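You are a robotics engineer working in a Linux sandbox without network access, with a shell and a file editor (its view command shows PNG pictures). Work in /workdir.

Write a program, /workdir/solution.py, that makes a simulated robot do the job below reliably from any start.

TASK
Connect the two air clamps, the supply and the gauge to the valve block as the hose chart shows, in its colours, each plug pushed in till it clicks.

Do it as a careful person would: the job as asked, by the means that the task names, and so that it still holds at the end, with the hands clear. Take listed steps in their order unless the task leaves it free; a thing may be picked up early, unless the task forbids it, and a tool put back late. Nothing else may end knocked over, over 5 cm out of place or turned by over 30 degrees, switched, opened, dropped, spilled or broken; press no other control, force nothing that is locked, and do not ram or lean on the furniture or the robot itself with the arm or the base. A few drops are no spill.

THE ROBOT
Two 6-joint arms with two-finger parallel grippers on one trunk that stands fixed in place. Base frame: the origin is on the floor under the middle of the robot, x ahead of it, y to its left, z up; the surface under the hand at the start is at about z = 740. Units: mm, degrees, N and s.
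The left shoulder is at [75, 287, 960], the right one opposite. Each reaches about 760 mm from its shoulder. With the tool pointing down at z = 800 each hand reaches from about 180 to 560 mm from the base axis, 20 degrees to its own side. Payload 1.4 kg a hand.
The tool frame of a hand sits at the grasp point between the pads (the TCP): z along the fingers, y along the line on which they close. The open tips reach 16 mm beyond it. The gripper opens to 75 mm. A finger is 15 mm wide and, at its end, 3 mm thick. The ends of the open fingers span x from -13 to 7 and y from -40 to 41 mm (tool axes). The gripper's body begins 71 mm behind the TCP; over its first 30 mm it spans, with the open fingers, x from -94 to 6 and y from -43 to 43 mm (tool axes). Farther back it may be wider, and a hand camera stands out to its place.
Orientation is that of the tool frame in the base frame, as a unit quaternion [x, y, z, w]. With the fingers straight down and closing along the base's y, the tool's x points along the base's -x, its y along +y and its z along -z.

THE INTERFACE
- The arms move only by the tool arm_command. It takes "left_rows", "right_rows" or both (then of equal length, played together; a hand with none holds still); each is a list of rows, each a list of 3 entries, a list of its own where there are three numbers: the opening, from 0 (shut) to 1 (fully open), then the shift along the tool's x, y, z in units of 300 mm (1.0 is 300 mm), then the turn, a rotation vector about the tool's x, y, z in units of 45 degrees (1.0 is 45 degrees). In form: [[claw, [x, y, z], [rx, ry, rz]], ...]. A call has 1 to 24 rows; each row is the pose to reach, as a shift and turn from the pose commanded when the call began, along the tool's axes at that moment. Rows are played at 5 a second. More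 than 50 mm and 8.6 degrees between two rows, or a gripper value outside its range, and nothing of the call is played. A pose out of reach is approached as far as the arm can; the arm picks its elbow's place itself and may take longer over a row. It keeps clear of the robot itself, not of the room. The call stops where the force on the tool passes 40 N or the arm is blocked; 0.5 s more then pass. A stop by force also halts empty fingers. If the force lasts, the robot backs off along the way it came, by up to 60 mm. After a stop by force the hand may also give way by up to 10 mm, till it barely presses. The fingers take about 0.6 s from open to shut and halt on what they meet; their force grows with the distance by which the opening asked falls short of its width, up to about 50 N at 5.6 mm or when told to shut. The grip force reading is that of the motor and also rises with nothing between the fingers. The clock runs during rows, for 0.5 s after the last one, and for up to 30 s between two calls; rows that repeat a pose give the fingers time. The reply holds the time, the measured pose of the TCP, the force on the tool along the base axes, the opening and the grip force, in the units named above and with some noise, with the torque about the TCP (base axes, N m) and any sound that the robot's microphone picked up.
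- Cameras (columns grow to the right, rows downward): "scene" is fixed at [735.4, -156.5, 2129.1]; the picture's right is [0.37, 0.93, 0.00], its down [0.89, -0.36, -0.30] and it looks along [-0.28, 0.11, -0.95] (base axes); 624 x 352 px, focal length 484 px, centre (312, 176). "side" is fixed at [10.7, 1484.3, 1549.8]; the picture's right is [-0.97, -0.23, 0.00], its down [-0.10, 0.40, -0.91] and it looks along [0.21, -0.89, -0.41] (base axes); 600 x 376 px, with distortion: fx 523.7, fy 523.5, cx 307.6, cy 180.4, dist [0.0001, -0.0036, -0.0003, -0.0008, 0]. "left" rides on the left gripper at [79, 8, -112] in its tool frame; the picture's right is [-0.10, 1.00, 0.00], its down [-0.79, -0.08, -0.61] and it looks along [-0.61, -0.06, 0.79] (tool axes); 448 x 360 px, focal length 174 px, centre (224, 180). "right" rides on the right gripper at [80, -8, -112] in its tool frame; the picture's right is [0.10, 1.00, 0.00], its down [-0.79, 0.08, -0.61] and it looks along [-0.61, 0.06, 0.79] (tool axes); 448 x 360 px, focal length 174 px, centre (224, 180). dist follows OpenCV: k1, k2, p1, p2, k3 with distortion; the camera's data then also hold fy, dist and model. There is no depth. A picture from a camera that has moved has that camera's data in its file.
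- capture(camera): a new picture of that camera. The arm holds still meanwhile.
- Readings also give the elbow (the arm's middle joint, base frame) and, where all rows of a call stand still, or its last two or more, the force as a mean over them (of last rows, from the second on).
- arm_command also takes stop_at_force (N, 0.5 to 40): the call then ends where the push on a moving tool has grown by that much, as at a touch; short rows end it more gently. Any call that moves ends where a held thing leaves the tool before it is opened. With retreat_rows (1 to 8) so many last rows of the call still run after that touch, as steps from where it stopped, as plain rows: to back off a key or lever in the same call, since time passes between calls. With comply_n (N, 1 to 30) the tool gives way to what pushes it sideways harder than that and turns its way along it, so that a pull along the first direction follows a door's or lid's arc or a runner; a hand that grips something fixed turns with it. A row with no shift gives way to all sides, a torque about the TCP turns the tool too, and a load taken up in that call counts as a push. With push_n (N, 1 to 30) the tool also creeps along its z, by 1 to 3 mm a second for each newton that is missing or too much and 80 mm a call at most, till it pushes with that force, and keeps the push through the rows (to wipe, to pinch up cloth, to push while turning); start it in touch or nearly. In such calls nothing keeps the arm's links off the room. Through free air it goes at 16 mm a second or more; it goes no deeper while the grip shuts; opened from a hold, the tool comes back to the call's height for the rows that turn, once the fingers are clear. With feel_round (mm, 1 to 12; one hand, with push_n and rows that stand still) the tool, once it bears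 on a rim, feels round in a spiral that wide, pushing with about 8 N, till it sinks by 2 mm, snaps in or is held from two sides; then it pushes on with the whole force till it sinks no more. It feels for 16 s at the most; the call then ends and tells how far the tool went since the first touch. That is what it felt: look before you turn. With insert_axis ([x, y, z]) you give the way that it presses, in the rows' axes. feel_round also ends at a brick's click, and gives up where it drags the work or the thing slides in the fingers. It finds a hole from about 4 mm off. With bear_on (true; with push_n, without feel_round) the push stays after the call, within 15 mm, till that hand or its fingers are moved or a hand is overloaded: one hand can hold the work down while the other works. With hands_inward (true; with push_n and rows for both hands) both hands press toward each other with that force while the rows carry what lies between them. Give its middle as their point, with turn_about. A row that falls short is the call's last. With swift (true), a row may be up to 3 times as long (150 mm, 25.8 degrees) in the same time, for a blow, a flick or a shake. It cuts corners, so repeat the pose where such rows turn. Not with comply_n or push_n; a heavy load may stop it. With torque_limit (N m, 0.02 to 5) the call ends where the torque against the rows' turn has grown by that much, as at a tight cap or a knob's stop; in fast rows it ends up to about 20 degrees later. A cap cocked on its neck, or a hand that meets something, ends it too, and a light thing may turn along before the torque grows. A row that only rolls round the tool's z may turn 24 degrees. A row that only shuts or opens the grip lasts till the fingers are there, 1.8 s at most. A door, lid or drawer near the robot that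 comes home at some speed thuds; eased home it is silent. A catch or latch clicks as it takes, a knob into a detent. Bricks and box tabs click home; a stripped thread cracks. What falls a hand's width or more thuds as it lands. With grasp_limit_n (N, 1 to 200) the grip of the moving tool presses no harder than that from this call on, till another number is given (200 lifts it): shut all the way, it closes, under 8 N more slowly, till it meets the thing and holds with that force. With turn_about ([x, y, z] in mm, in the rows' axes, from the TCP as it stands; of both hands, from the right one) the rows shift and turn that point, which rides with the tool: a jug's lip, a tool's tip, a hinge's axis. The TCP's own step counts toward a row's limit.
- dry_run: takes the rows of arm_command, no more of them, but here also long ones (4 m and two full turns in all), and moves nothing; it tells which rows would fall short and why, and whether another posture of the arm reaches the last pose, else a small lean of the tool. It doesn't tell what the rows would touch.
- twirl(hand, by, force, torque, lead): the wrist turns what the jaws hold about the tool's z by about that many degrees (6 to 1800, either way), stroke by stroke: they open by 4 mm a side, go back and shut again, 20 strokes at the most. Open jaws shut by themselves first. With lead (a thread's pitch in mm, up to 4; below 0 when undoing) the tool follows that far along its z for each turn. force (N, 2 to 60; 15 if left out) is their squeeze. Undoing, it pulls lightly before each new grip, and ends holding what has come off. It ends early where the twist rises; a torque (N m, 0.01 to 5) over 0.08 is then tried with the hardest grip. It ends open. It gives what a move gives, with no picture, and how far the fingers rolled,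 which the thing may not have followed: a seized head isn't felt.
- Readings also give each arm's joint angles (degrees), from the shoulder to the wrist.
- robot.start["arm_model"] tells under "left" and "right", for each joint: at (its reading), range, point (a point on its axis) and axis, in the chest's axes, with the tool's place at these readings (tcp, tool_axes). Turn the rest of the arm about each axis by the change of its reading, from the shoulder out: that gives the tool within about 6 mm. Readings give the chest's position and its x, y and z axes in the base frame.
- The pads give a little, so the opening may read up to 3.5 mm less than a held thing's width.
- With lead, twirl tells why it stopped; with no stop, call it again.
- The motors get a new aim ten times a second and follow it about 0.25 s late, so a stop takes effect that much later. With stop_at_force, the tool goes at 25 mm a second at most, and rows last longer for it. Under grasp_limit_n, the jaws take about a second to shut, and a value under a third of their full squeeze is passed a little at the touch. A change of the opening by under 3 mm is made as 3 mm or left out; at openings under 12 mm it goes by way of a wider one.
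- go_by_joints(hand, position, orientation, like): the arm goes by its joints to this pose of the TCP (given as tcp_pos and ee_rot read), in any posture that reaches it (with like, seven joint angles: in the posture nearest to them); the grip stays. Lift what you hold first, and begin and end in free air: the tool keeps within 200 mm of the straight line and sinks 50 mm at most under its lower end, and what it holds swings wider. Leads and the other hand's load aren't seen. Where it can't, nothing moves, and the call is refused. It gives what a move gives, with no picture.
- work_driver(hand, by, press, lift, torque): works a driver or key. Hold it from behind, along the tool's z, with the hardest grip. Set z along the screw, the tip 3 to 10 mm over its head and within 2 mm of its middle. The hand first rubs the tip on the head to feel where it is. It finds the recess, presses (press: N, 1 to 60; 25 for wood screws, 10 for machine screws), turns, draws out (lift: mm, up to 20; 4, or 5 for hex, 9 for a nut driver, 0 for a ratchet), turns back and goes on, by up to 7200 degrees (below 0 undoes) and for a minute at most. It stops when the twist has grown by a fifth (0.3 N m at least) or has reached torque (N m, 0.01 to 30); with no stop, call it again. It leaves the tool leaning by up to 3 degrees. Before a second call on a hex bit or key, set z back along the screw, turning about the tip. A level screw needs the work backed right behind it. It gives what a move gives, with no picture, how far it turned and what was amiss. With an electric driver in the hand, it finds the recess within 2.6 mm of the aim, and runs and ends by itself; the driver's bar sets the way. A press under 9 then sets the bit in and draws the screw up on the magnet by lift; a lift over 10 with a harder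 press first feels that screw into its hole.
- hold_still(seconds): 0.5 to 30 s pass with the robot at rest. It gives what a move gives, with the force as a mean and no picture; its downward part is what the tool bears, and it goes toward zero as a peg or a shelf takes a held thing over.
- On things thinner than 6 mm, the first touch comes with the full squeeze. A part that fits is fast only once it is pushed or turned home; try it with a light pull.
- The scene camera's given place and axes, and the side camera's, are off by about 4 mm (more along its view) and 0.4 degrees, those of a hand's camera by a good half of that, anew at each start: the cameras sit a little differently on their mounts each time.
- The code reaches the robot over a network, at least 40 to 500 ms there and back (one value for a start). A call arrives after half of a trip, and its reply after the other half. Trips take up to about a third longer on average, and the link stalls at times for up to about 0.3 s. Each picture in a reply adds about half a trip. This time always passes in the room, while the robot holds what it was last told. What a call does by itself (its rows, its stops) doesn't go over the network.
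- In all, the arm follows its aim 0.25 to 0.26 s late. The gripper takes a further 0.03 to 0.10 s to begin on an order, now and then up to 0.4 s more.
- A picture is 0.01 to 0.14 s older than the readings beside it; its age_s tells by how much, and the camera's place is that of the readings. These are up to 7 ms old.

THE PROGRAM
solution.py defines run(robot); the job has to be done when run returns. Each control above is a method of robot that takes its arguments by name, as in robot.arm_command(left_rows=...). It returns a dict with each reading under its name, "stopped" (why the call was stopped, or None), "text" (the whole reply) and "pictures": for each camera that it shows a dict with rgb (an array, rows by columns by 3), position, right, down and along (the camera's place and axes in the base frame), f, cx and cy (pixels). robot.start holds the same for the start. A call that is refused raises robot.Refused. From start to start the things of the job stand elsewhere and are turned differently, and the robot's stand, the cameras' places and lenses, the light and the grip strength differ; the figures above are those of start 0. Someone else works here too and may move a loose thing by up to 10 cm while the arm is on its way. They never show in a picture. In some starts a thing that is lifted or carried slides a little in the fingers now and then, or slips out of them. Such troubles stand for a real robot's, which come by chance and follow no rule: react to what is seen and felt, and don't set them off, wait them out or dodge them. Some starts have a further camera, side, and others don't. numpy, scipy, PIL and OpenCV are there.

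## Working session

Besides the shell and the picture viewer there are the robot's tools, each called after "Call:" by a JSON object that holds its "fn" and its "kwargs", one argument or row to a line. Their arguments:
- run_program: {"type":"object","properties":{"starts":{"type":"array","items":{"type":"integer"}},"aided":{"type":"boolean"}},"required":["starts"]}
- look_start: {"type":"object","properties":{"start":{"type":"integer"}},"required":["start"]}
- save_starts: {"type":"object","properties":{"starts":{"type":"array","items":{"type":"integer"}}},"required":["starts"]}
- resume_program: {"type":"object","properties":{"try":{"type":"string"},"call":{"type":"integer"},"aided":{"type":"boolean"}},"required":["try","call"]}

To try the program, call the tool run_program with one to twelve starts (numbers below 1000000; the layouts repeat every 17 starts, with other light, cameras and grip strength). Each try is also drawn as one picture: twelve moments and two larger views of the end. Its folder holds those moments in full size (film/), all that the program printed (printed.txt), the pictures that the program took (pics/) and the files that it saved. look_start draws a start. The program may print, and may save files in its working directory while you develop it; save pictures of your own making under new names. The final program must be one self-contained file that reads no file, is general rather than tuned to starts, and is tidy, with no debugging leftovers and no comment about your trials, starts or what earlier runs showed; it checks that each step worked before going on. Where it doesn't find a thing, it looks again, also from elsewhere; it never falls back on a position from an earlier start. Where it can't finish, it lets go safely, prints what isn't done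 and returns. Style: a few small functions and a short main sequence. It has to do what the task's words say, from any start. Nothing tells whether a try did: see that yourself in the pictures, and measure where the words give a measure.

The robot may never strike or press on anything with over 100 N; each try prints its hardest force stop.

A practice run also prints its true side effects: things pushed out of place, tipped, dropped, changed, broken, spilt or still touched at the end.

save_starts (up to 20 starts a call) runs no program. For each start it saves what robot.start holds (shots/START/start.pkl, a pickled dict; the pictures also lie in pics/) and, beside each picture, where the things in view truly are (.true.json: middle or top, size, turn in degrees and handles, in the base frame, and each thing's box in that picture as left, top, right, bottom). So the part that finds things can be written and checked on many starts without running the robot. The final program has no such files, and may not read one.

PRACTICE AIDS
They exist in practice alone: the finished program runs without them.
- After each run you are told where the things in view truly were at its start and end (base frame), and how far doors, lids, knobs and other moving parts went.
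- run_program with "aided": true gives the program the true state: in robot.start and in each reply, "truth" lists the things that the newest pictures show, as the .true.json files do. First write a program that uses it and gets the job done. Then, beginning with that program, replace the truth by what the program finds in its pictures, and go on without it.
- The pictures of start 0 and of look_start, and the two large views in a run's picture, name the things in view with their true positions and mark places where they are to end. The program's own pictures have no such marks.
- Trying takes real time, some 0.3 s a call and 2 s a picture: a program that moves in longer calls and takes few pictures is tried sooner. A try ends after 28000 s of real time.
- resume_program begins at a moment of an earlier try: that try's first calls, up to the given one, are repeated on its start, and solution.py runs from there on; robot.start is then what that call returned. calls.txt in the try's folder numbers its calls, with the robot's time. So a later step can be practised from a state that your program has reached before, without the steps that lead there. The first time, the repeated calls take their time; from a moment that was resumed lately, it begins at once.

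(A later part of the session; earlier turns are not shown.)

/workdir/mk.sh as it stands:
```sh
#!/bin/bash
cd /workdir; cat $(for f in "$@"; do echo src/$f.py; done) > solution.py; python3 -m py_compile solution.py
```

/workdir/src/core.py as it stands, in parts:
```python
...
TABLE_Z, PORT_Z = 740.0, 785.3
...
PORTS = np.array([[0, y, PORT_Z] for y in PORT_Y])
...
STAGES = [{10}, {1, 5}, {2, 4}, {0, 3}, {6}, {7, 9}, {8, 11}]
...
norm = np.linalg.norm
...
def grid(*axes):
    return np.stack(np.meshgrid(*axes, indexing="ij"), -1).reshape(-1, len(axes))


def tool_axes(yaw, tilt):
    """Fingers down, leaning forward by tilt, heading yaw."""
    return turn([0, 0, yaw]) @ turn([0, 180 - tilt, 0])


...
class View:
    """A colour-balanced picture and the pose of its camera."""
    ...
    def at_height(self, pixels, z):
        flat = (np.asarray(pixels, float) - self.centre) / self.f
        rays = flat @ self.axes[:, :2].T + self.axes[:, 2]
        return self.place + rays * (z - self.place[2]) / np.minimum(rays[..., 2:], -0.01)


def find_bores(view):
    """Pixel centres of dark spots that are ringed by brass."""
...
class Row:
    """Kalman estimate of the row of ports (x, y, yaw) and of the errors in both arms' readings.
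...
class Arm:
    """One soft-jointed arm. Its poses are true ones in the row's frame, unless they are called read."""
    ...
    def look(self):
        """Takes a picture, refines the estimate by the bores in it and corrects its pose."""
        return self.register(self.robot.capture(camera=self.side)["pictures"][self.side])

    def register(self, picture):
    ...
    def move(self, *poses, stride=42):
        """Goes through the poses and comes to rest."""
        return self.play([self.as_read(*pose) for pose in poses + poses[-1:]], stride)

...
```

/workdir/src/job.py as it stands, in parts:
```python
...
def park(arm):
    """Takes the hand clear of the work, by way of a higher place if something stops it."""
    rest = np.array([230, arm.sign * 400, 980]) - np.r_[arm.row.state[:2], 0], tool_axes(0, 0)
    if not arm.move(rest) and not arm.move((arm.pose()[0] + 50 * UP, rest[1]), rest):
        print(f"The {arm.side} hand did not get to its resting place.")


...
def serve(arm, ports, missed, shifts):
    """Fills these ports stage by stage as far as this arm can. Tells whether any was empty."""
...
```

View /workdir/v.png

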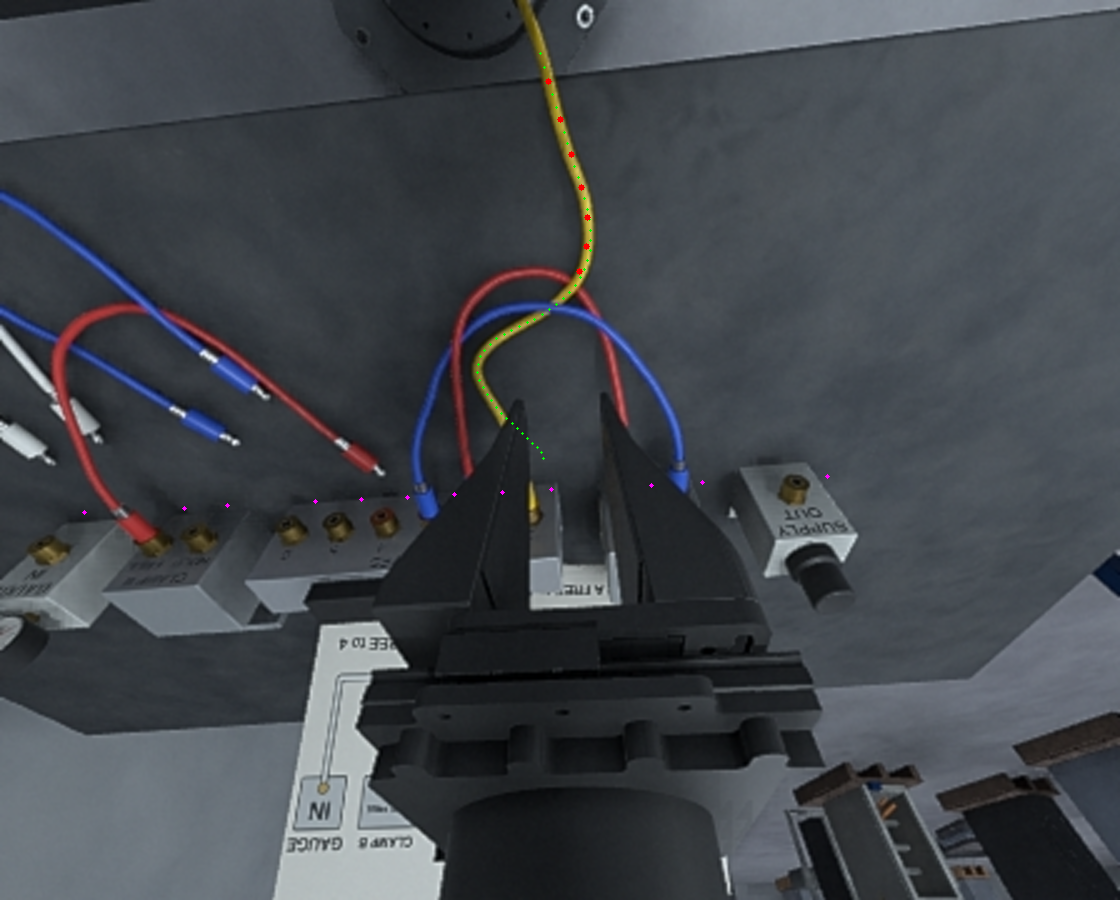

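```bash
cd /workdir; cat > src/r1.py <<'E'

def work(left,right):
    missed,shifts=[],np.zeros(12);LIMIT[0]=900
    serve(right,STAGES[0],missed,shifts);park(right)
    serve(left,set(range(6)),missed,shifts);park(left)
def main(robot):
    if robot.start['clock']<10: return _run(robot)
    row=Row();arms=[Arm(robot,s,row) for s in('left','right')];LIMIT[0]=robot.start['clock']+330
    row.filled={1,2,3,4,5,10}
    row.state[:3]=[483,-38,2];row.cov[:3,:3]=np.diag([4,4,.3])**2
    for x, y, z, tilt in ((-140, -60, 900, 40),(-130,-100,900,35),(-150,-20,880,40)):
        arms[0].move((np.array([x,y,z]),tool_axes(0,tilt)));P(arms[0].look().ports)
        if arms[0].oriented: break
    arms[0].oriented=True
    for x, y, z, yaw, tilt in ((-100, -40, 860, 0, 25), (-90, 180, 850, 25, 25), (-110, 330, 850, -25, 30)):
        arms[0].move((np.array([x,y,z]),tool_axes(yaw,tilt)));P(arms[0].look().ports)
    serve(arms[0],set(range(6)),[],np.zeros(12))
E
./mk.sh core plug plan job dbg r1
```

```text
(no output)
```

Call:
{"fn": "resume_program", "kwargs": {
  "try": "060_start85",
  "call": 320
}}

```text
start 85: the program ran to its end; ended at 538 s after 42 calls; force stops 1, the hardest at 40 N; side effects: none; picture: runs/061_start85/film.png
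truly, at the start (base frame, mm): yellow clamp hose middle [273.0, 256.0, 746.0]; yellow hose plug middle [349.0, 355.0, 747.0], turned -57.0 degrees; yellow hose plug middle [382.0, 288.0, 748.0], turned -49.0 degrees; blue clamp hose middle [298.0, 161.0, 746.0]; blue hose plug middle [411.0, 202.0, 747.0], turned -94.0 degrees; blue hose plug middle [410.0, 111.0, 747.0], turned -92.0 degrees; red clamp hose middle [260.0, 15.0, 744.0]; red hose plug middle [369.0, 70.0, 747.0], turned -86.0 degrees; red hose plug middle [376.0, -23.0, 747.0], turned -86.0 degrees; red clamp hose middle [337.0, -84.0, 744.0]; red hose plug middle [452.0, -49.0, 747.0], turned -97.0 degrees; red hose plug middle [447.0, -144.0, 747.0], turned -97.0 degrees; blue clamp hose middle [269.0, -164.0, 746.0]; blue hose plug middle [339.0, -40.0, 755.0], turned -50.0 degrees; blue hose plug middle [399.0, -206.0, 747.0], turned -83.0 degrees; white clamp hose middle [314.0, -301.0, 744.0]
truly, at the end (base frame, mm): yellow clamp hose middle [308.0, 87.0, 760.0]; yellow hose plug middle [148.0, 93.0, 698.0], turned -77.0 degrees; yellow hose plug middle [474.0, 60.0, 786.0], turned -88.0 degrees; blue clamp hose middle [373.0, 82.0, 768.0]; blue hose plug middle [474.0, 191.0, 785.0], turned -89.0 degrees; blue hose plug middle [474.0, -27.0, 785.0], turned -92.0 degrees; red clamp hose middle [365.0, 81.0, 765.0]; red hose plug middle [474.0, 148.0, 785.0], turned -89.0 degrees; red hose plug middle [474.0, 16.0, 785.0], turned -91.0 degrees; red clamp hose middle [358.0, -210.0, 756.0]; red hose plug middle [447.0, -88.0, 748.0], turned -60.0 degrees; red hose plug middle [474.0, -292.0, 785.0], turned -90.0 degrees; blue clamp hose middle [283.0, -240.0, 745.0]; blue hose plug middle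 [355.0, -152.0, 748.0], turned -62.0 degrees; blue hose plug middle [398.0, -204.0, 748.0], turned -53.0 degrees; white clamp hose middle [276.0, -350.0, 744.0]
FILLED 6
```

```bash
cd /workdir; cat runs/061_start85/dbg.txt | cut -c1-200; cat runs/061_start85/calls.txt | tail -45 | tr '\n' ';'
```

```text
wall 00:03:37
[2] []
[4] []
[6] []
[8] []
[10] []
[12] []
      links red ['P10', -67, 32] [ 16.7  40.0  40.0]
      links white [-307] []
[18] SURVEY left pic 6 [1, 2, 3, 4, 5, 10] t503
        red [ 22  32] y-7 d12 s0.47 -> None e5.50 
        red [-28 -68] y27 d3 s0.97 -> 6 e0.29 c0.29
        blue [-115 -139] y30 d-1 s0.96 -> 7 e0.98 c1.20
      links blue [-133, -191, 250] [  9.4  40.0  40.0]
      links red ['P10', -68, -64] [ 24.7  17.4  40.0]
      links white [-378] []
[24] SURVEY left pic 9 [1, 2, 3, 4, 5, 10] t512
        blue [  16  251] y-0 d-9 s0.49 -> None e5.00 
        red [-32 -64] y28 d2 s0.79 -> 6 e0.26 c0.26
        red [-16 -69] y32 d-3 s0.98 -> None e3.38 
        blue [-127 -134] y30 d0 s1.00 -> 7 e0.67 c0.99
      links blue [-137, -196, -37] [ 38.6  40.0  40.0]
[30] SURVEY left pic 12 [1, 2, 3, 4, 5, 10] t521
        blue [ 32 -37] y3 d-9 s0.48 -> None e3.48 
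        red [-24 -68] y33 d-3 s0.97 -> 6 e0.50 c0.50
        blue [-110 -137] y30 d-1 s0.95 -> None e1.00 
[30] FETCH 0 False
      links red ['P10', -66, 34] [ 17.0  40.0  40.0]
      links white [-292] []
[36] SURVEY left pic 15 [1, 2, 3, 4, 5, 10] t529
        red [ 18  34] y-9 d18 s0.30 -> None e5.50 
        red [-27 -67] y28 d2 s0.98 -> 6 e0.31 c0.31
        blue [-116 -139] y27 d2 s0.97 -> 7 e0.95 c1.17
      links blue [-133, -188, 249] [ 10.1  40.0  40.0]
      links red ['P10', -69, -64] [ 23.8  17.0  40.0]
[42] SURVEY left pic 18 [1, 2, 3, 4, 5, 10] t538
        blue [  16  249] y-1 d-9 s0.51 -> None e5.00 
        red [-33 -64] y28 d3 s0.77 -> 6 e0.26 c0.26
        red [-15 -69] y31 d-2 s0.97 -> None e3.46 
        blue [-127 -133] y30 d1 s0.99 -> 7 e0.74 c1.11
FILLED [1, 2, 3, 4, 5, 10] cpu 17 wall 00:04:43
318 483.5 s capture;319 485.5 s arm_command;320 485.6 s capture;321 487.4 s arm_command;322 487.4 s capture;323 488.8 s arm_command;324 488.8 s capture;325 490.4 s arm_command;326 490.5 s capture;327 491.9 s arm_command;328 491.9 s capture;329 494.2 s arm_command;330 494.2 s capture;331 496.5 s arm_command;332 496.5 s capture;333 498.9 s arm_command;334 498.9 s capture;335 501.2 s arm_command;336 501.2 s capture;337 503.4 s arm_command;338 503.5 s capture;339 507.2 s arm_command;340 507.3 s capture;341 509.5 s arm_command;342 509.6 s capture;343 511.8 s arm_command;344 511.8 s capture;345 516.4 s arm_command;346 516.4 s capture;347 518.6 s arm_command;348 518.7 s capture;349 520.9 s arm_command;350 521.0 s capture;351 524.6 s arm_command;352 524.7 s capture;353 526.9 s arm_command;354 527.0 s capture;355 529.2 s arm_command;356 529.2 s capture;357 533.0 s arm_command;358 533.1 s capture;359 535.3 s arm_command;360 535.4 s capture;361 537.6 s arm_command;362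 537.6 s capture;
```

View /workdir/runs/061_start85/film.png

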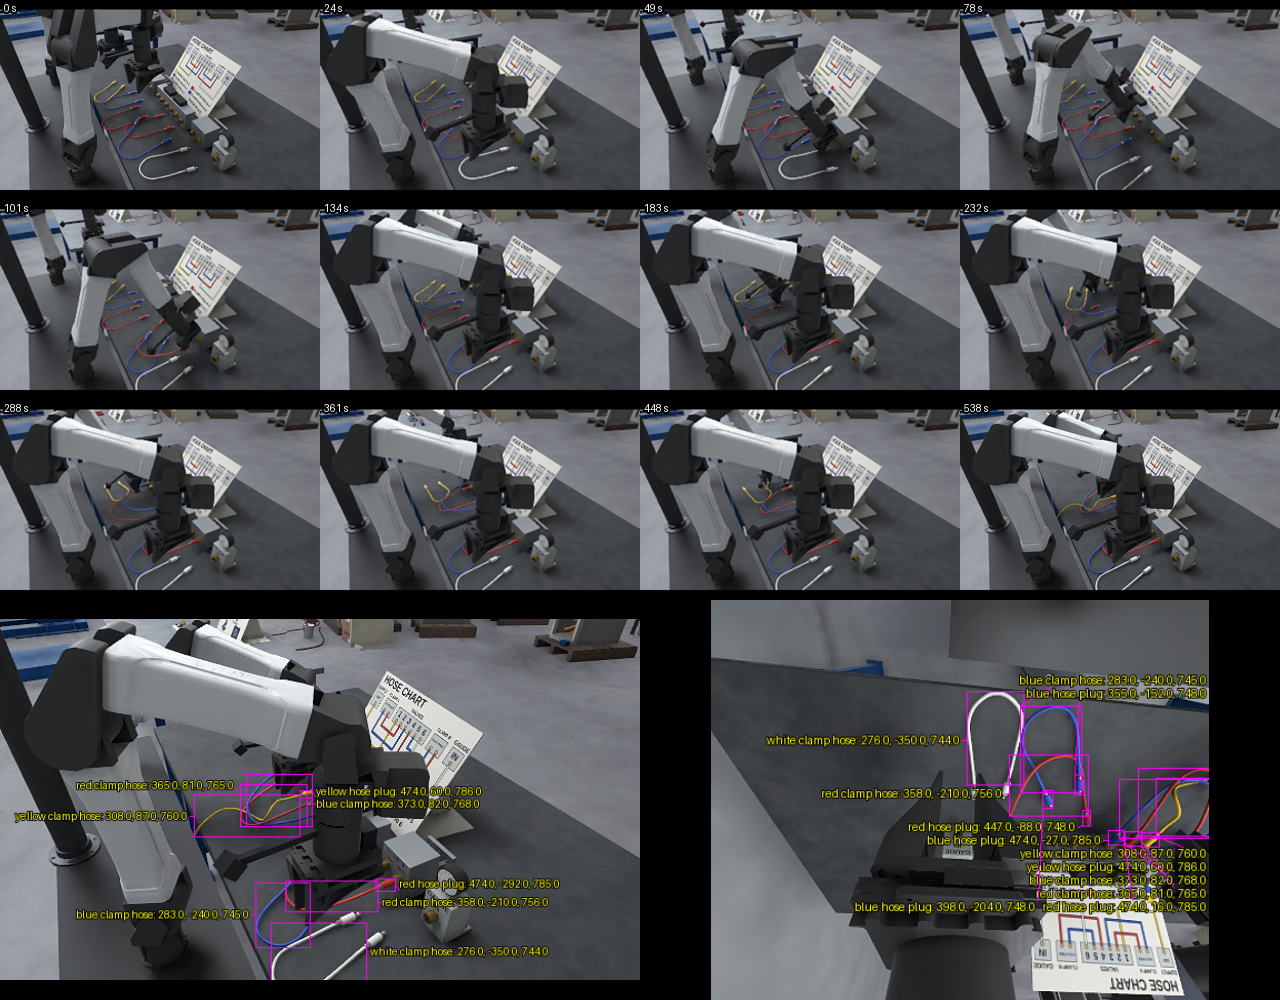

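```bash
cd /workdir; cat > src/r1.py <<'E'

def work(left,right):
    missed,shifts=[],np.zeros(12);LIMIT[0]=900
    serve(right,STAGES[0],missed,shifts);park(right)
    serve(left,set(range(6)),missed,shifts);park(left)
def coarse(arm):
    global match_row
    pic=arm.robot.capture(camera=arm.side)['pictures'][arm.side];v=View(pic);B=find_bores(v);row=arm.row
    W=v.at_height(B,PORT_Z)[:,:2]-row.state[:2];free=[k for k in range(12) if k not in row.filled]
    best=max(((sum(norm(W-PORTS[k,:2]-d,axis=1).min()<7 for k in free)-norm(d)/100,tuple(d)) for d in grid(np.arange(-30,31,2),np.arange(-22,23,2))))
    pairs=[(k,B[norm(W-PORTS[k,:2]-best[1],axis=1).argmin()]) for k in free if norm(W-PORTS[k,:2]-best[1],axis=1).min()<7]
    old=match_row;match_row=lambda b:list(pairs);v=arm.register(pic);match_row=old;arm.oriented=True
    P('coarse',best,v.ports)
def main(robot):
    if robot.start['clock']<10: return _run(robot)
    row=Row();arms=[Arm(robot,s,row) for s in('left','right')];LIMIT[0]=robot.start['clock']+330
    row.filled={1,2,3,4,5,10}
    row.state[:3]=[488,-50,0];row.cov[:3,:3]=np.diag([3,3,.3])**2
    arms[0].move((np.array([-90,-60,860]),tool_axes(0,25)));coarse(arms[0])
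    for x, y, z, yaw, tilt in ((-90, -30, 850, 0, 30), (-90, 60, 870, 10, 25),(-90, 180, 850, 25, 25), (-110, 330, 850, -25, 30)):
        arms[0].move((np.array([x,y,z]),tool_axes(yaw,tilt)));P(arms[0].look().ports)
    serve(arms[0],set(range(6)),[],np.zeros(12))
E
./mk.sh core plug plan job dbg r1
```

```text
(no output)
```

Call:
{"fn": "resume_program", "kwargs": {
  "try": "060_start85",
  "call": 320
}}

```text
start 85: the program ran to its end; ended at 613 s after 139 calls; force stops 0; side effects: none; picture: runs/062_start85/film.png
truly, at the start (base frame, mm): yellow clamp hose middle [273.0, 256.0, 746.0]; yellow hose plug middle [349.0, 355.0, 747.0], turned -57.0 degrees; yellow hose plug middle [382.0, 288.0, 748.0], turned -49.0 degrees; blue clamp hose middle [298.0, 161.0, 746.0]; blue hose plug middle [411.0, 202.0, 747.0], turned -94.0 degrees; blue hose plug middle [410.0, 111.0, 747.0], turned -92.0 degrees; red clamp hose middle [260.0, 15.0, 744.0]; red hose plug middle [369.0, 70.0, 747.0], turned -86.0 degrees; red hose plug middle [376.0, -23.0, 747.0], turned -86.0 degrees; red clamp hose middle [337.0, -84.0, 744.0]; red hose plug middle [452.0, -49.0, 747.0], turned -97.0 degrees; red hose plug middle [447.0, -144.0, 747.0], turned -97.0 degrees; blue clamp hose middle [269.0, -164.0, 746.0]; blue hose plug middle [339.0, -40.0, 755.0], turned -50.0 degrees; blue hose plug middle [399.0, -206.0, 747.0], turned -83.0 degrees; white clamp hose middle [314.0, -301.0, 744.0]
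truly, at the end (base frame, mm): yellow clamp hose middle [380.0, 168.0, 772.0]; yellow hose plug middle [474.0, 295.0, 785.0], turned -89.0 degrees; yellow hose plug middle [474.0, 61.0, 785.0], turned -92.0 degrees; blue clamp hose middle [372.0, 83.0, 769.0]; blue hose plug middle [474.0, 191.0, 785.0], turned -89.0 degrees; blue hose plug middle [474.0, -27.0, 785.0], turned -92.0 degrees; red clamp hose middle [365.0, 82.0, 765.0]; red hose plug middle [474.0, 148.0, 785.0], turned -89.0 degrees; red hose plug middle [474.0, 16.0, 785.0], turned -91.0 degrees; red clamp hose middle [358.0, -210.0, 756.0]; red hose plug middle [447.0, -88.0, 748.0], turned -60.0 degrees; red hose plug middle [474.0, -292.0, 785.0], turned -90.0 degrees; blue clamp hose middle [283.0, -240.0, 745.0]; blue hose plug middle [355.0, -152.0, 748.0], turned -62.0 degrees; blue hose plug middle [398.0, -204.0, 748.0], turned -53.0 degrees; white clamp hose middle [276.0, -350.0, 744.0]
FILLED 7
```

```bash
cd /workdir; grep -vE "links|wob" runs/062_start85/dbg.txt | cut -c1-200
```

```text
wall 00:05:47
[2] coarse (np.float64(1.8020101012677667), (np.int64(14), np.int64(-14))) [7, 8]
[4] [6, 8, 9, 11]
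[6] [0, 6, 7, 8, 9]
[8] [0]
[10] [0]
[16] SURVEY left pic 4 [1, 2, 3, 4, 5, 10] t501
        red [  8  26] y6 d-7 s0.55 -> None e5.29 
        red [-40 -40] y30 d-0 s0.95 -> 6 e0.14 c0.14
        blue [-139 -106] y29 d0 s0.91 -> 7 e0.60 c1.49
        blue [ -97 -157] y32 d3 s0.88 -> 9 e0.45 c1.33
[22] SURVEY left pic 7 [1, 2, 3, 4, 5, 10] t509
        red [-39 -39] y31 d-0 s0.96 -> 6 e0.10 c0.10
        blue [-131 -104] y28 d3 s0.98 -> 7 e0.50 c1.39
        blue [ -88 -158] y34 d3 s0.94 -> 9 e0.33 c1.19
[28] SURVEY left pic 10 [1, 2, 3, 4, 5, 10] t518
        red [-40 -41] y31 d-1 s0.98 -> 6 e0.33 c0.33
        blue [-133 -109] y28 d2 s0.96 -> 7 e0.83 c1.68
        blue [ -90 -160] y32 d3 s0.89 -> 9 e0.48 c1.40
[29]    again yellow [-386  147] y-174 d-0 s0.97 hose -91.0 pic 12
[41]    again yellow [-385  140] y-170 d-0 s1.00 hose -109.0 pic 12
[53]    again yellow [-382  127] y-164 d-0 s1.00 hose -127.0 pic 12
[65]    again yellow [-383  129] y-165 d-0 s1.00 hose -145.0 pic 12
[77]    again yellow [-388  154] y-174 d-0 s1.00 hose -163.0 pic 12
[91]    again yellow [-51 212] y12 d-0 s0.89 hose -163.0 pic 13
[91]    out [-15  42   0]
[96]   pick (-163.0, 0) True [-229.5  212.7  764.6] [-3.5 29.5 11.7] w4.8 t539
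[98]   carry [-155.6  250.8  757.0] 832 err [-4.2 -3.5  3.1] w 4.8
[98]   laid yellow [-228   96] y-115 d0 s1.00
[100] FETCH 0 True
[106] SURVEY left pic 14 [1, 2, 3, 4, 5, 10] t556
        yellow [-67 359] y49 d2 s0.83 -> 0 e0.00 c0.00
        red [-40 -40] y30 d0 s0.98 -> 6 e0.14 c0.14
        blue [-133 -105] y22 d8 s0.86 -> 7 e0.69 c1.49
[109] CONNECT yellow [-67 359] y49 d2 s0.83 -> 0 tilt 30
[112]    again yellow [-67 360] y48 d4 s0.83 pic 17
[117]   pick (0, 30.0) True [-78.9 350.1 757.7] [  0.2   0.5  48.6] w13.6 t575
[118]   carry [-77.0 349.0 792.3] 792 err [-11.9  -2.1  -6.1] w 13.6
[121]   held [17.6  1.2 -9.8] [ 0.0 -0.3  2.1] w 13.6 ports [0] pic 18
[124]    touch [ 4.0  0.5 -0.5] [-0.3 -1.4 -0.1] prev [-1.9  1.3 -2.1] [ 0.5 -1.7  0.1]
[125]    push 13 [10.2 -0.8  0.5] [-0.3 -0.6 -0.4]
[126]    ! ['row 11 (left hand): the arm was blocked']
[126]    push 35 [16.7 -1.1  4.4] [-0.1 -1.7 -0.3]
[131]    ! ['heard: snap', 'row 11 (left hand): the arm was blocked']
[131]    push 35 [ 15.3   0.0   0.7] [-0.2 -1.3  0.0]
[131]  insert 0 True
[139] SURVEY left pic 19 [0, 1, 2, 3, 4, 5, 10] t613
        red [-40 -41] y30 d0 s0.96 -> 6 e0.14 c0.14
        blue [-137 -107] y18 d12 s0.90 -> 7 e0.62 c1.47
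        blue [ -92 -160] y33 d4 s0.86 -> 9 e0.31 c1.21
FILLED [0, 1, 2, 3, 4, 5, 10] cpu 17 wall 00:08:53
```

Call:
{"fn": "run_program", "kwargs": {
  "starts": [85,102,119,136,153,170,187,204,221,238]
}}

```text
start 85: the program ran to its end; ended at 528 s after 354 calls; force stops 1, the hardest at 40 N; side effects: none; picture: runs/063_start85/film.png
truly, at the start (base frame, mm): yellow clamp hose middle [273.0, 256.0, 746.0]; yellow hose plug middle [349.0, 355.0, 747.0], turned -57.0 degrees; yellow hose plug middle [382.0, 288.0, 748.0], turned -49.0 degrees; blue clamp hose middle [298.0, 161.0, 746.0]; blue hose plug middle [411.0, 202.0, 747.0], turned -94.0 degrees; blue hose plug middle [410.0, 111.0, 747.0], turned -92.0 degrees; red clamp hose middle [260.0, 15.0, 744.0]; red hose plug middle [369.0, 70.0, 747.0], turned -86.0 degrees; red hose plug middle [376.0, -23.0, 747.0], turned -86.0 degrees; red clamp hose middle [337.0, -84.0, 744.0]; red hose plug middle [452.0, -49.0, 747.0], turned -97.0 degrees; red hose plug middle [447.0, -144.0, 747.0], turned -97.0 degrees; blue clamp hose middle [269.0, -164.0, 746.0]; blue hose plug middle [339.0, -40.0, 755.0], turned -50.0 degrees; blue hose plug middle [399.0, -206.0, 747.0], turned -83.0 degrees; white clamp hose middle [314.0, -301.0, 744.0]
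truly, at the end (base frame, mm): yellow clamp hose middle [375.0, 178.0, 774.0]; yellow hose plug middle [474.0, 295.0, 785.0], turned -89.0 degrees; yellow hose plug middle [474.0, 60.0, 785.0], turned -91.0 degrees; blue clamp hose middle [372.0, 84.0, 769.0]; blue hose plug middle [474.0, 192.0, 785.0], turned -89.0 degrees; blue hose plug middle [474.0, -27.0, 785.0], turned -92.0 degrees; red clamp hose middle [364.0, 82.0, 767.0]; red hose plug middle [474.0, 148.0, 785.0], turned -90.0 degrees; red hose plug middle [474.0, 16.0, 785.0], turned -91.0 degrees; red clamp hose middle [351.0, -211.0, 755.0]; red hose plug middle [424.0, -73.0, 748.0], turned -50.0 degrees; red hose plug middle [474.0, -292.0, 785.0], turned -89.0 degrees; blue clamp hose middle [274.0, -239.0, 745.0]; blue hose plug middle [344.0, -150.0, 748.0], turned -60.0 degrees; blue hose plug middle [389.0, -198.0, 748.0], turned -52.0 degrees; white clamp hose middle [280.0, -349.0, 744.0]
FILLED 7

start 102: the program ran to its end; ended at 545 s after 339 calls; force stops 0; side effects: none; picture: runs/063_start102/film.png
truly, at the start (base frame, mm): yellow clamp hose middle [273.0, 256.0, 746.0]; yellow hose plug middle [349.0, 355.0, 747.0], turned -57.0 degrees; yellow hose plug middle [382.0, 288.0, 748.0], turned -49.0 degrees; blue clamp hose middle [298.0, 161.0, 746.0]; blue hose plug middle [411.0, 202.0, 747.0], turned -94.0 degrees; blue hose plug middle [410.0, 111.0, 747.0], turned -92.0 degrees; red clamp hose middle [260.0, 15.0, 744.0]; red hose plug middle [369.0, 70.0, 747.0], turned -86.0 degrees; red hose plug middle [376.0, -23.0, 747.0], turned -86.0 degrees; red clamp hose middle [337.0, -84.0, 744.0]; red hose plug middle [452.0, -49.0, 747.0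], turned -97.0 degrees; red hose plug middle [447.0, -144.0, 747.0], turned -97.0 degrees; blue clamp hose middle [269.0, -164.0, 746.0]; blue hose plug middle [339.0, -40.0, 755.0], turned -50.0 degrees; blue hose plug middle [399.0, -206.0, 747.0], turned -83.0 degrees; white clamp hose middle [314.0, -301.0, 744.0]
truly, at the end (base frame, mm): yellow clamp hose middle [374.0, 179.0, 774.0]; yellow hose plug middle [474.0, 294.0, 785.0], turned -89.0 degrees; yellow hose plug middle [474.0, 60.0, 785.0], turned -92.0 degrees; blue clamp hose middle [373.0, 84.0, 769.0]; blue hose plug middle [474.0, 192.0, 785.0], turned -89.0 degrees; blue hose plug middle [474.0, -27.0, 785.0], turned -92.0 degrees; red clamp hose middle [364.0, 81.0, 766.0]; red hose plug middle [474.0, 148.0, 785.0], turned -89.0 degrees; red hose plug middle [474.0, 16.0, 785.0], turned -91.0 degrees; red clamp hose middle [349.0, -212.0, 756.0]; red hose plug middle [419.0, -73.0, 748.0], turned -50.0 degrees; red hose plug middle [474.0, -292.0, 785.0], turned -90.0 degrees; blue clamp hose middle [274.0, -240.0, 745.0]; blue hose plug middle [342.0, -149.0, 748.0], turned -59.0 degrees; blue hose plug middle [388.0, -198.0, 748.0], turned -51.0 degrees; white clamp hose middle [298.0, -348.0, 744.0]
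FILLED 7

start 119: the program ran to its end; ended at 546 s after 356 calls; force stops 0; side effects: none; picture: runs/063_start119/film.png
truly, at the start (base frame, mm): yellow clamp hose middle [273.0, 256.0, 746.0]; yellow hose plug middle [349.0, 355.0, 747.0], turned -57.0 degrees; yellow hose plug middle [382.0, 288.0, 748.0], turned -49.0 degrees; blue clamp hose middle [298.0, 161.0, 746.0]; blue hose plug middle [411.0, 202.0, 747.0], turned -94.0 degrees; blue hose plug middle [410.0, 111.0, 747.0], turned -92.0 degrees; red clamp hose middle [260.0, 15.0, 744.0]; red hose plug middle [369.0, 70.0, 747.0], turned -86.0 degrees; red hose plug middle [376.0, -23.0, 747.0], turned -86.0 degrees; red clamp hose middle [337.0, -84.0, 744.0]; red hose plug middle [452.0, -49.0, 747.0], turned -97.0 degrees; red hose plug middle [447.0, -144.0, 747.0], turned -97.0 degrees; blue clamp hose middle [269.0, -164.0, 746.0]; blue hose plug middle [339.0, -40.0, 755.0], turned -50.0 degrees; blue hose plug middle [399.0, -206.0, 747.0], turned -83.0 degrees; white clamp hose middle [314.0, -301.0, 744.0]
truly, at the end (base frame, mm): yellow clamp hose middle [375.0, 178.0, 773.0]; yellow hose plug middle [474.0, 294.0, 785.0], turned -88.0 degrees; yellow hose plug middle [474.0, 60.0, 785.0], turned -91.0 degrees; blue clamp hose middle [373.0, 84.0, 768.0]; blue hose plug middle [474.0, 192.0, 785.0], turned -89.0 degrees; blue hose plug middle [474.0, -27.0, 785.0], turned -92.0 degrees; red clamp hose middle [364.0, 81.0, 765.0]; red hose plug middle [474.0, 148.0, 784.0], turned -90.0 degrees; red hose plug middle [474.0, 16.0, 785.0], turned -91.0 degrees; red clamp hose middle [347.0, -214.0, 756.0]; red hose plug middle [416.0, -75.0, 748.0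], turned -50.0 degrees; red hose plug middle [474.0, -292.0, 785.0], turned -90.0 degrees; blue clamp hose middle [274.0, -240.0, 745.0]; blue hose plug middle [343.0, -150.0, 748.0], turned -59.0 degrees; blue hose plug middle [388.0, -199.0, 748.0], turned -51.0 degrees; white clamp hose middle [279.0, -350.0, 744.0]
FILLED 7

start 136: the program ran to its end; ended at 820 s after 540 calls; force stops 0; side effects: none; picture: runs/063_start136/film.png
truly, at the start (base frame, mm): yellow clamp hose middle [273.0, 256.0, 746.0]; yellow hose plug middle [349.0, 355.0, 747.0], turned -57.0 degrees; yellow hose plug middle [382.0, 288.0, 748.0], turned -49.0 degrees; blue clamp hose middle [298.0, 161.0, 746.0]; blue hose plug middle [411.0, 202.0, 747.0], turned -94.0 degrees; blue hose plug middle [410.0, 111.0, 747.0], turned -92.0 degrees; red clamp hose middle [260.0, 15.0, 744.0]; red hose plug middle [369.0, 70.0, 747.0], turned -86.0 degrees; red hose plug middle [376.0, -23.0, 747.0], turned -86.0 degrees; red clamp hose middle [337.0, -84.0, 744.0]; red hose plug middle [452.0, -49.0, 747.0], turned -97.0 degrees; red hose plug middle [447.0, -144.0, 747.0], turned -97.0 degrees; blue clamp hose middle [269.0, -164.0, 746.0]; blue hose plug middle [339.0, -40.0, 755.0], turned -50.0 degrees; blue hose plug middle [399.0, -206.0, 747.0], turned -83.0 degrees; white clamp hose middle [314.0, -301.0, 744.0]
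truly, at the end (base frame, mm): yellow clamp hose middle [369.0, 103.0, 758.0]; yellow hose plug middle [478.0, 194.0, 748.0], turned -67.0 degrees; yellow hose plug middle [474.0, 60.0, 785.0], turned -90.0 degrees; blue clamp hose middle [373.0, 76.0, 769.0]; blue hose plug middle [473.0, 191.0, 785.0], turned -88.0 degrees; blue hose plug middle [474.0, -28.0, 785.0], turned -92.0 degrees; red clamp hose middle [365.0, 76.0, 766.0]; red hose plug middle [474.0, 148.0, 784.0], turned -89.0 degrees; red hose plug middle [474.0, 16.0, 785.0], turned -90.0 degrees; red clamp hose middle [349.0, -212.0, 756.0]; red hose plug middle [421.0, -74.0, 748.0], turned -51.0 degrees; red hose plug middle [474.0, -292.0, 785.0], turned -90.0 degrees; blue clamp hose middle [273.0, -238.0, 745.0]; blue hose plug middle [343.0, -149.0, 748.0], turned -60.0 degrees; blue hose plug middle [389.0, -199.0, 748.0], turned -52.0 degrees; white clamp hose middle [279.0, -348.0, 744.0]
FILLED 6

start 153: the program ran to its end; ended at 546 s after 354 calls; force stops 0; side effects: none; picture: runs/063_start153/film.png
truly, at the start (base frame, mm): yellow clamp hose middle [273.0, 256.0, 746.0]; yellow hose plug middle [349.0, 355.0, 747.0], turned -57.0 degrees; yellow hose plug middle [382.0, 288.0, 748.0], turned -49.0 degrees; blue clamp hose middle [298.0, 161.0, 746.0]; blue hose plug middle [411.0, 202.0, 747.0], turned -94.0 degrees; blue hose plug middle [410.0, 111.0, 747.0], turned -92.0 degrees; red clamp hose middle [260.0, 15.0, 744.0]; red hose plug middle [369.0, 70.0, 747.0], turned -86.0 degrees; red hose plug middle [376.0, -23.0, 747.0], turned -86.0 degrees; red clamp hose middle [337.0, -84.0, 744.0]; red hose plug middle [452.0, -49.0, 747.0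], turned -97.0 degrees; red hose plug middle [447.0, -144.0, 747.0], turned -97.0 degrees; blue clamp hose middle [269.0, -164.0, 746.0]; blue hose plug middle [339.0, -40.0, 755.0], turned -50.0 degrees; blue hose plug middle [399.0, -206.0, 747.0], turned -83.0 degrees; white clamp hose middle [314.0, -301.0, 744.0]
truly, at the end (base frame, mm): yellow clamp hose middle [375.0, 179.0, 774.0]; yellow hose plug middle [474.0, 295.0, 785.0], turned -89.0 degrees; yellow hose plug middle [474.0, 60.0, 785.0], turned -91.0 degrees; blue clamp hose middle [373.0, 84.0, 769.0]; blue hose plug middle [474.0, 192.0, 785.0], turned -89.0 degrees; blue hose plug middle [474.0, -27.0, 785.0], turned -92.0 degrees; red clamp hose middle [364.0, 82.0, 766.0]; red hose plug middle [474.0, 148.0, 785.0], turned -89.0 degrees; red hose plug middle [474.0, 16.0, 785.0], turned -91.0 degrees; red clamp hose middle [347.0, -200.0, 757.0]; red hose plug middle [418.0, -67.0, 748.0], turned -62.0 degrees; red hose plug middle [474.0, -292.0, 785.0], turned -90.0 degrees; blue clamp hose middle [269.0, -230.0, 745.0]; blue hose plug middle [327.0, -127.0, 753.0], turned -54.0 degrees; blue hose plug middle [391.0, -199.0, 748.0], turned -56.0 degrees; white clamp hose middle [279.0, -346.0, 744.0]
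FILLED 7

start 170: the program ran to its end; ended at 703 s after 354 calls; force stops 0; side effects: none; picture: runs/063_start170/film.png
truly, at the start (base frame, mm): yellow clamp hose middle [273.0, 256.0, 746.0]; yellow hose plug middle [349.0, 355.0, 747.0], turned -57.0 degrees; yellow hose plug middle [382.0, 288.0, 748.0], turned -49.0 degrees; blue clamp hose middle [298.0, 161.0, 746.0]; blue hose plug middle [411.0, 202.0, 747.0], turned -94.0 degrees; blue hose plug middle [410.0, 111.0, 747.0], turned -92.0 degrees; red clamp hose middle [260.0, 15.0, 744.0]; red hose plug middle [369.0, 70.0, 747.0], turned -86.0 degrees; red hose plug middle [376.0, -23.0, 747.0], turned -86.0 degrees; red clamp hose middle [337.0, -84.0, 744.0]; red hose plug middle [452.0, -49.0, 747.0], turned -97.0 degrees; red hose plug middle [447.0, -144.0, 747.0], turned -97.0 degrees; blue clamp hose middle [269.0, -164.0, 746.0]; blue hose plug middle [339.0, -40.0, 755.0], turned -50.0 degrees; blue hose plug middle [399.0, -206.0, 747.0], turned -83.0 degrees; white clamp hose middle [314.0, -301.0, 744.0]
truly, at the end (base frame, mm): yellow clamp hose middle [374.0, 178.0, 774.0]; yellow hose plug middle [474.0, 294.0, 785.0], turned -89.0 degrees; yellow hose plug middle [474.0, 60.0, 785.0], turned -91.0 degrees; blue clamp hose middle [373.0, 84.0, 769.0]; blue hose plug middle [474.0, 192.0, 785.0], turned -89.0 degrees; blue hose plug middle [474.0, -27.0, 785.0], turned -92.0 degrees; red clamp hose middle [364.0, 81.0, 767.0]; red hose plug middle [474.0, 148.0, 785.0], turned -89.0 degrees; red hose plug middle [474.0, 16.0, 785.0], turned -91.0 degrees; red clamp hose middle [348.0, -212.0, 756.0]; red hose plug middle [416.0, -73.0, 748.0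], turned -50.0 degrees; red hose plug middle [474.0, -292.0, 785.0], turned -91.0 degrees; blue clamp hose middle [274.0, -238.0, 745.0]; blue hose plug middle [343.0, -147.0, 748.0], turned -59.0 degrees; blue hose plug middle [389.0, -199.0, 748.0], turned -51.0 degrees; white clamp hose middle [278.0, -348.0, 744.0]
FILLED 7

start 187: the program ran to its end; ended at 585 s after 365 calls; force stops 0; side effects: none; picture: runs/063_start187/film.png
truly, at the start (base frame, mm): yellow clamp hose middle [273.0, 256.0, 746.0]; yellow hose plug middle [349.0, 355.0, 747.0], turned -57.0 degrees; yellow hose plug middle [382.0, 288.0, 748.0], turned -49.0 degrees; blue clamp hose middle [298.0, 161.0, 746.0]; blue hose plug middle [411.0, 202.0, 747.0], turned -94.0 degrees; blue hose plug middle [410.0, 111.0, 747.0], turned -92.0 degrees; red clamp hose middle [260.0, 15.0, 744.0]; red hose plug middle [369.0, 70.0, 747.0], turned -86.0 degrees; red hose plug middle [376.0, -23.0, 747.0], turned -86.0 degrees; red clamp hose middle [337.0, -84.0, 744.0]; red hose plug middle [452.0, -49.0, 747.0], turned -97.0 degrees; red hose plug middle [447.0, -144.0, 747.0], turned -97.0 degrees; blue clamp hose middle [269.0, -164.0, 746.0]; blue hose plug middle [339.0, -40.0, 755.0], turned -50.0 degrees; blue hose plug middle [399.0, -206.0, 747.0], turned -83.0 degrees; white clamp hose middle [314.0, -301.0, 744.0]
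truly, at the end (base frame, mm): yellow clamp hose middle [375.0, 178.0, 774.0]; yellow hose plug middle [474.0, 295.0, 785.0], turned -89.0 degrees; yellow hose plug middle [474.0, 60.0, 785.0], turned -91.0 degrees; blue clamp hose middle [373.0, 84.0, 769.0]; blue hose plug middle [474.0, 192.0, 785.0], turned -89.0 degrees; blue hose plug middle [474.0, -27.0, 785.0], turned -92.0 degrees; red clamp hose middle [364.0, 82.0, 766.0]; red hose plug middle [474.0, 148.0, 785.0], turned -90.0 degrees; red hose plug middle [474.0, 16.0, 785.0], turned -91.0 degrees; red clamp hose middle [346.0, -206.0, 756.0]; red hose plug middle [415.0, -70.0, 748.0], turned -56.0 degrees; red hose plug middle [474.0, -292.0, 785.0], turned -90.0 degrees; blue clamp hose middle [275.0, -240.0, 745.0]; blue hose plug middle [330.0, -135.0, 753.0], turned -52.0 degrees; blue hose plug middle [395.0, -202.0, 747.0], turned -53.0 degrees; white clamp hose middle [277.0, -352.0, 744.0]
FILLED 7

start 204: the program ran to its end; ended at 564 s after 357 calls; force stops 0; side effects: none; picture: runs/063_start204/film.png
truly, at the start (base frame, mm): yellow clamp hose middle [273.0, 256.0, 746.0]; yellow hose plug middle [349.0, 355.0, 747.0], turned -57.0 degrees; yellow hose plug middle [382.0, 288.0, 748.0], turned -49.0 degrees; blue clamp hose middle [298.0, 161.0, 746.0]; blue hose plug middle [411.0, 202.0, 747.0], turned -94.0 degrees; blue hose plug middle [410.0, 111.0, 747.0], turned -92.0 degrees; red clamp hose middle [260.0, 15.0, 744.0]; red hose plug middle [369.0, 70.0, 747.0], turned -86.0 degrees; red hose plug middle [376.0, -23.0, 747.0], turned -86.0 degrees; red clamp hose middle [337.0, -84.0, 744.0]; red hose plug middle [452.0, -49.0, 747.0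], turned -97.0 degrees; red hose plug middle [447.0, -144.0, 747.0], turned -97.0 degrees; blue clamp hose middle [269.0, -164.0, 746.0]; blue hose plug middle [339.0, -40.0, 755.0], turned -50.0 degrees; blue hose plug middle [399.0, -206.0, 747.0], turned -83.0 degrees; white clamp hose middle [314.0, -301.0, 744.0]
truly, at the end (base frame, mm): yellow clamp hose middle [375.0, 178.0, 773.0]; yellow hose plug middle [474.0, 295.0, 785.0], turned -89.0 degrees; yellow hose plug middle [474.0, 60.0, 785.0], turned -91.0 degrees; blue clamp hose middle [373.0, 84.0, 769.0]; blue hose plug middle [474.0, 192.0, 785.0], turned -89.0 degrees; blue hose plug middle [474.0, -27.0, 785.0], turned -92.0 degrees; red clamp hose middle [364.0, 81.0, 766.0]; red hose plug middle [474.0, 148.0, 785.0], turned -89.0 degrees; red hose plug middle [474.0, 16.0, 785.0], turned -91.0 degrees; red clamp hose middle [348.0, -212.0, 756.0]; red hose plug middle [418.0, -73.0, 748.0], turned -50.0 degrees; red hose plug middle [474.0, -292.0, 785.0], turned -90.0 degrees; blue clamp hose middle [271.0, -237.0, 745.0]; blue hose plug middle [342.0, -149.0, 748.0], turned -62.0 degrees; blue hose plug middle [388.0, -199.0, 748.0], turned -54.0 degrees; white clamp hose middle [279.0, -346.0, 744.0]
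FILLED 7

start 221: the program ran to its end; ended at 625 s after 344 calls; force stops 0; side effects: none; picture: runs/063_start221/film.png
truly, at the start (base frame, mm): yellow clamp hose middle [273.0, 256.0, 746.0]; yellow hose plug middle [349.0, 355.0, 747.0], turned -57.0 degrees; yellow hose plug middle [382.0, 288.0, 748.0], turned -49.0 degrees; blue clamp hose middle [298.0, 161.0, 746.0]; blue hose plug middle [411.0, 202.0, 747.0], turned -94.0 degrees; blue hose plug middle [410.0, 111.0, 747.0], turned -92.0 degrees; red clamp hose middle [260.0, 15.0, 744.0]; red hose plug middle [369.0, 70.0, 747.0], turned -86.0 degrees; red hose plug middle [376.0, -23.0, 747.0], turned -86.0 degrees; red clamp hose middle [337.0, -84.0, 744.0]; red hose plug middle [452.0, -49.0, 747.0], turned -97.0 degrees; red hose plug middle [447.0, -144.0, 747.0], turned -97.0 degrees; blue clamp hose middle [269.0, -164.0, 746.0]; blue hose plug middle [339.0, -40.0, 755.0], turned -50.0 degrees; blue hose plug middle [399.0, -206.0, 747.0], turned -83.0 degrees; white clamp hose middle [314.0, -301.0, 744.0]
truly, at the end (base frame, mm): yellow clamp hose middle [375.0, 179.0, 772.0]; yellow hose plug middle [474.0, 295.0, 784.0], turned -89.0 degrees; yellow hose plug middle [474.0, 60.0, 785.0], turned -91.0 degrees; blue clamp hose middle [373.0, 84.0, 768.0]; blue hose plug middle [474.0, 192.0, 785.0], turned -90.0 degrees; blue hose plug middle [474.0, -27.0, 785.0], turned -92.0 degrees; red clamp hose middle [364.0, 82.0, 766.0]; red hose plug middle [474.0, 148.0, 785.0], turned -90.0 degrees; red hose plug middle [474.0, 16.0, 785.0], turned -91.0 degrees; red clamp hose middle [348.0, -213.0, 756.0]; red hose plug middle [416.0, -73.0, 748.0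], turned -49.0 degrees; red hose plug middle [474.0, -292.0, 785.0], turned -90.0 degrees; blue clamp hose middle [273.0, -240.0, 745.0]; blue hose plug middle [342.0, -149.0, 748.0], turned -59.0 degrees; blue hose plug middle [387.0, -198.0, 748.0], turned -51.0 degrees; white clamp hose middle [278.0, -349.0, 744.0]
FILLED 7

start 238: the program ran to its end; ended at 637 s after 370 calls; force stops 0; side effects: none; picture: runs/063_start238/film.png
truly, at the start (base frame, mm): yellow clamp hose middle [273.0, 256.0, 746.0]; yellow hose plug middle [349.0, 355.0, 747.0], turned -57.0 degrees; yellow hose plug middle [382.0, 288.0, 748.0], turned -49.0 degrees; blue clamp hose middle [298.0, 161.0, 746.0]; blue hose plug middle [411.0, 202.0, 747.0], turned -94.0 degrees; blue hose plug middle [410.0, 111.0, 747.0], turned -92.0 degrees; red clamp hose middle [260.0, 15.0, 744.0]; red hose plug middle [369.0, 70.0, 747.0], turned -86.0 degrees; red hose plug middle [376.0, -23.0, 747.0], turned -86.0 degrees; red clamp hose middle [338.0, -84.0, 744.0]; red hose plug middle [452.0, -49.0, 747.0], turned -97.0 degrees; red hose plug middle [447.0, -144.0, 747.0], turned -97.0 degrees; blue clamp hose middle [269.0, -164.0, 746.0]; blue hose plug middle [339.0, -40.0, 755.0], turned -50.0 degrees; blue hose plug middle [399.0, -206.0, 747.0], turned -83.0 degrees; white clamp hose middle [314.0, -301.0, 744.0]
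truly, at the end (base frame, mm): yellow clamp hose middle [375.0, 178.0, 772.0]; yellow hose plug middle [474.0, 295.0, 784.0], turned -89.0 degrees; yellow hose plug middle [474.0, 60.0, 785.0], turned -91.0 degrees; blue clamp hose middle [373.0, 84.0, 768.0]; blue hose plug middle [474.0, 192.0, 785.0], turned -89.0 degrees; blue hose plug middle [474.0, -27.0, 785.0], turned -92.0 degrees; red clamp hose middle [364.0, 81.0, 765.0]; red hose plug middle [474.0, 148.0, 785.0], turned -89.0 degrees; red hose plug middle [474.0, 16.0, 785.0], turned -91.0 degrees; red clamp hose middle [349.0, -210.0, 755.0]; red hose plug middle [420.0, -72.0, 748.0], turned -50.0 degrees; red hose plug middle [474.0, -292.0, 784.0], turned -90.0 degrees; blue clamp hose middle [274.0, -239.0, 745.0]; blue hose plug middle [342.0, -148.0, 748.0], turned -60.0 degrees; blue hose plug middle [390.0, -199.0, 748.0], turned -52.0 degrees; white clamp hose middle [280.0, -349.0, 744.0]
FILLED 7
```

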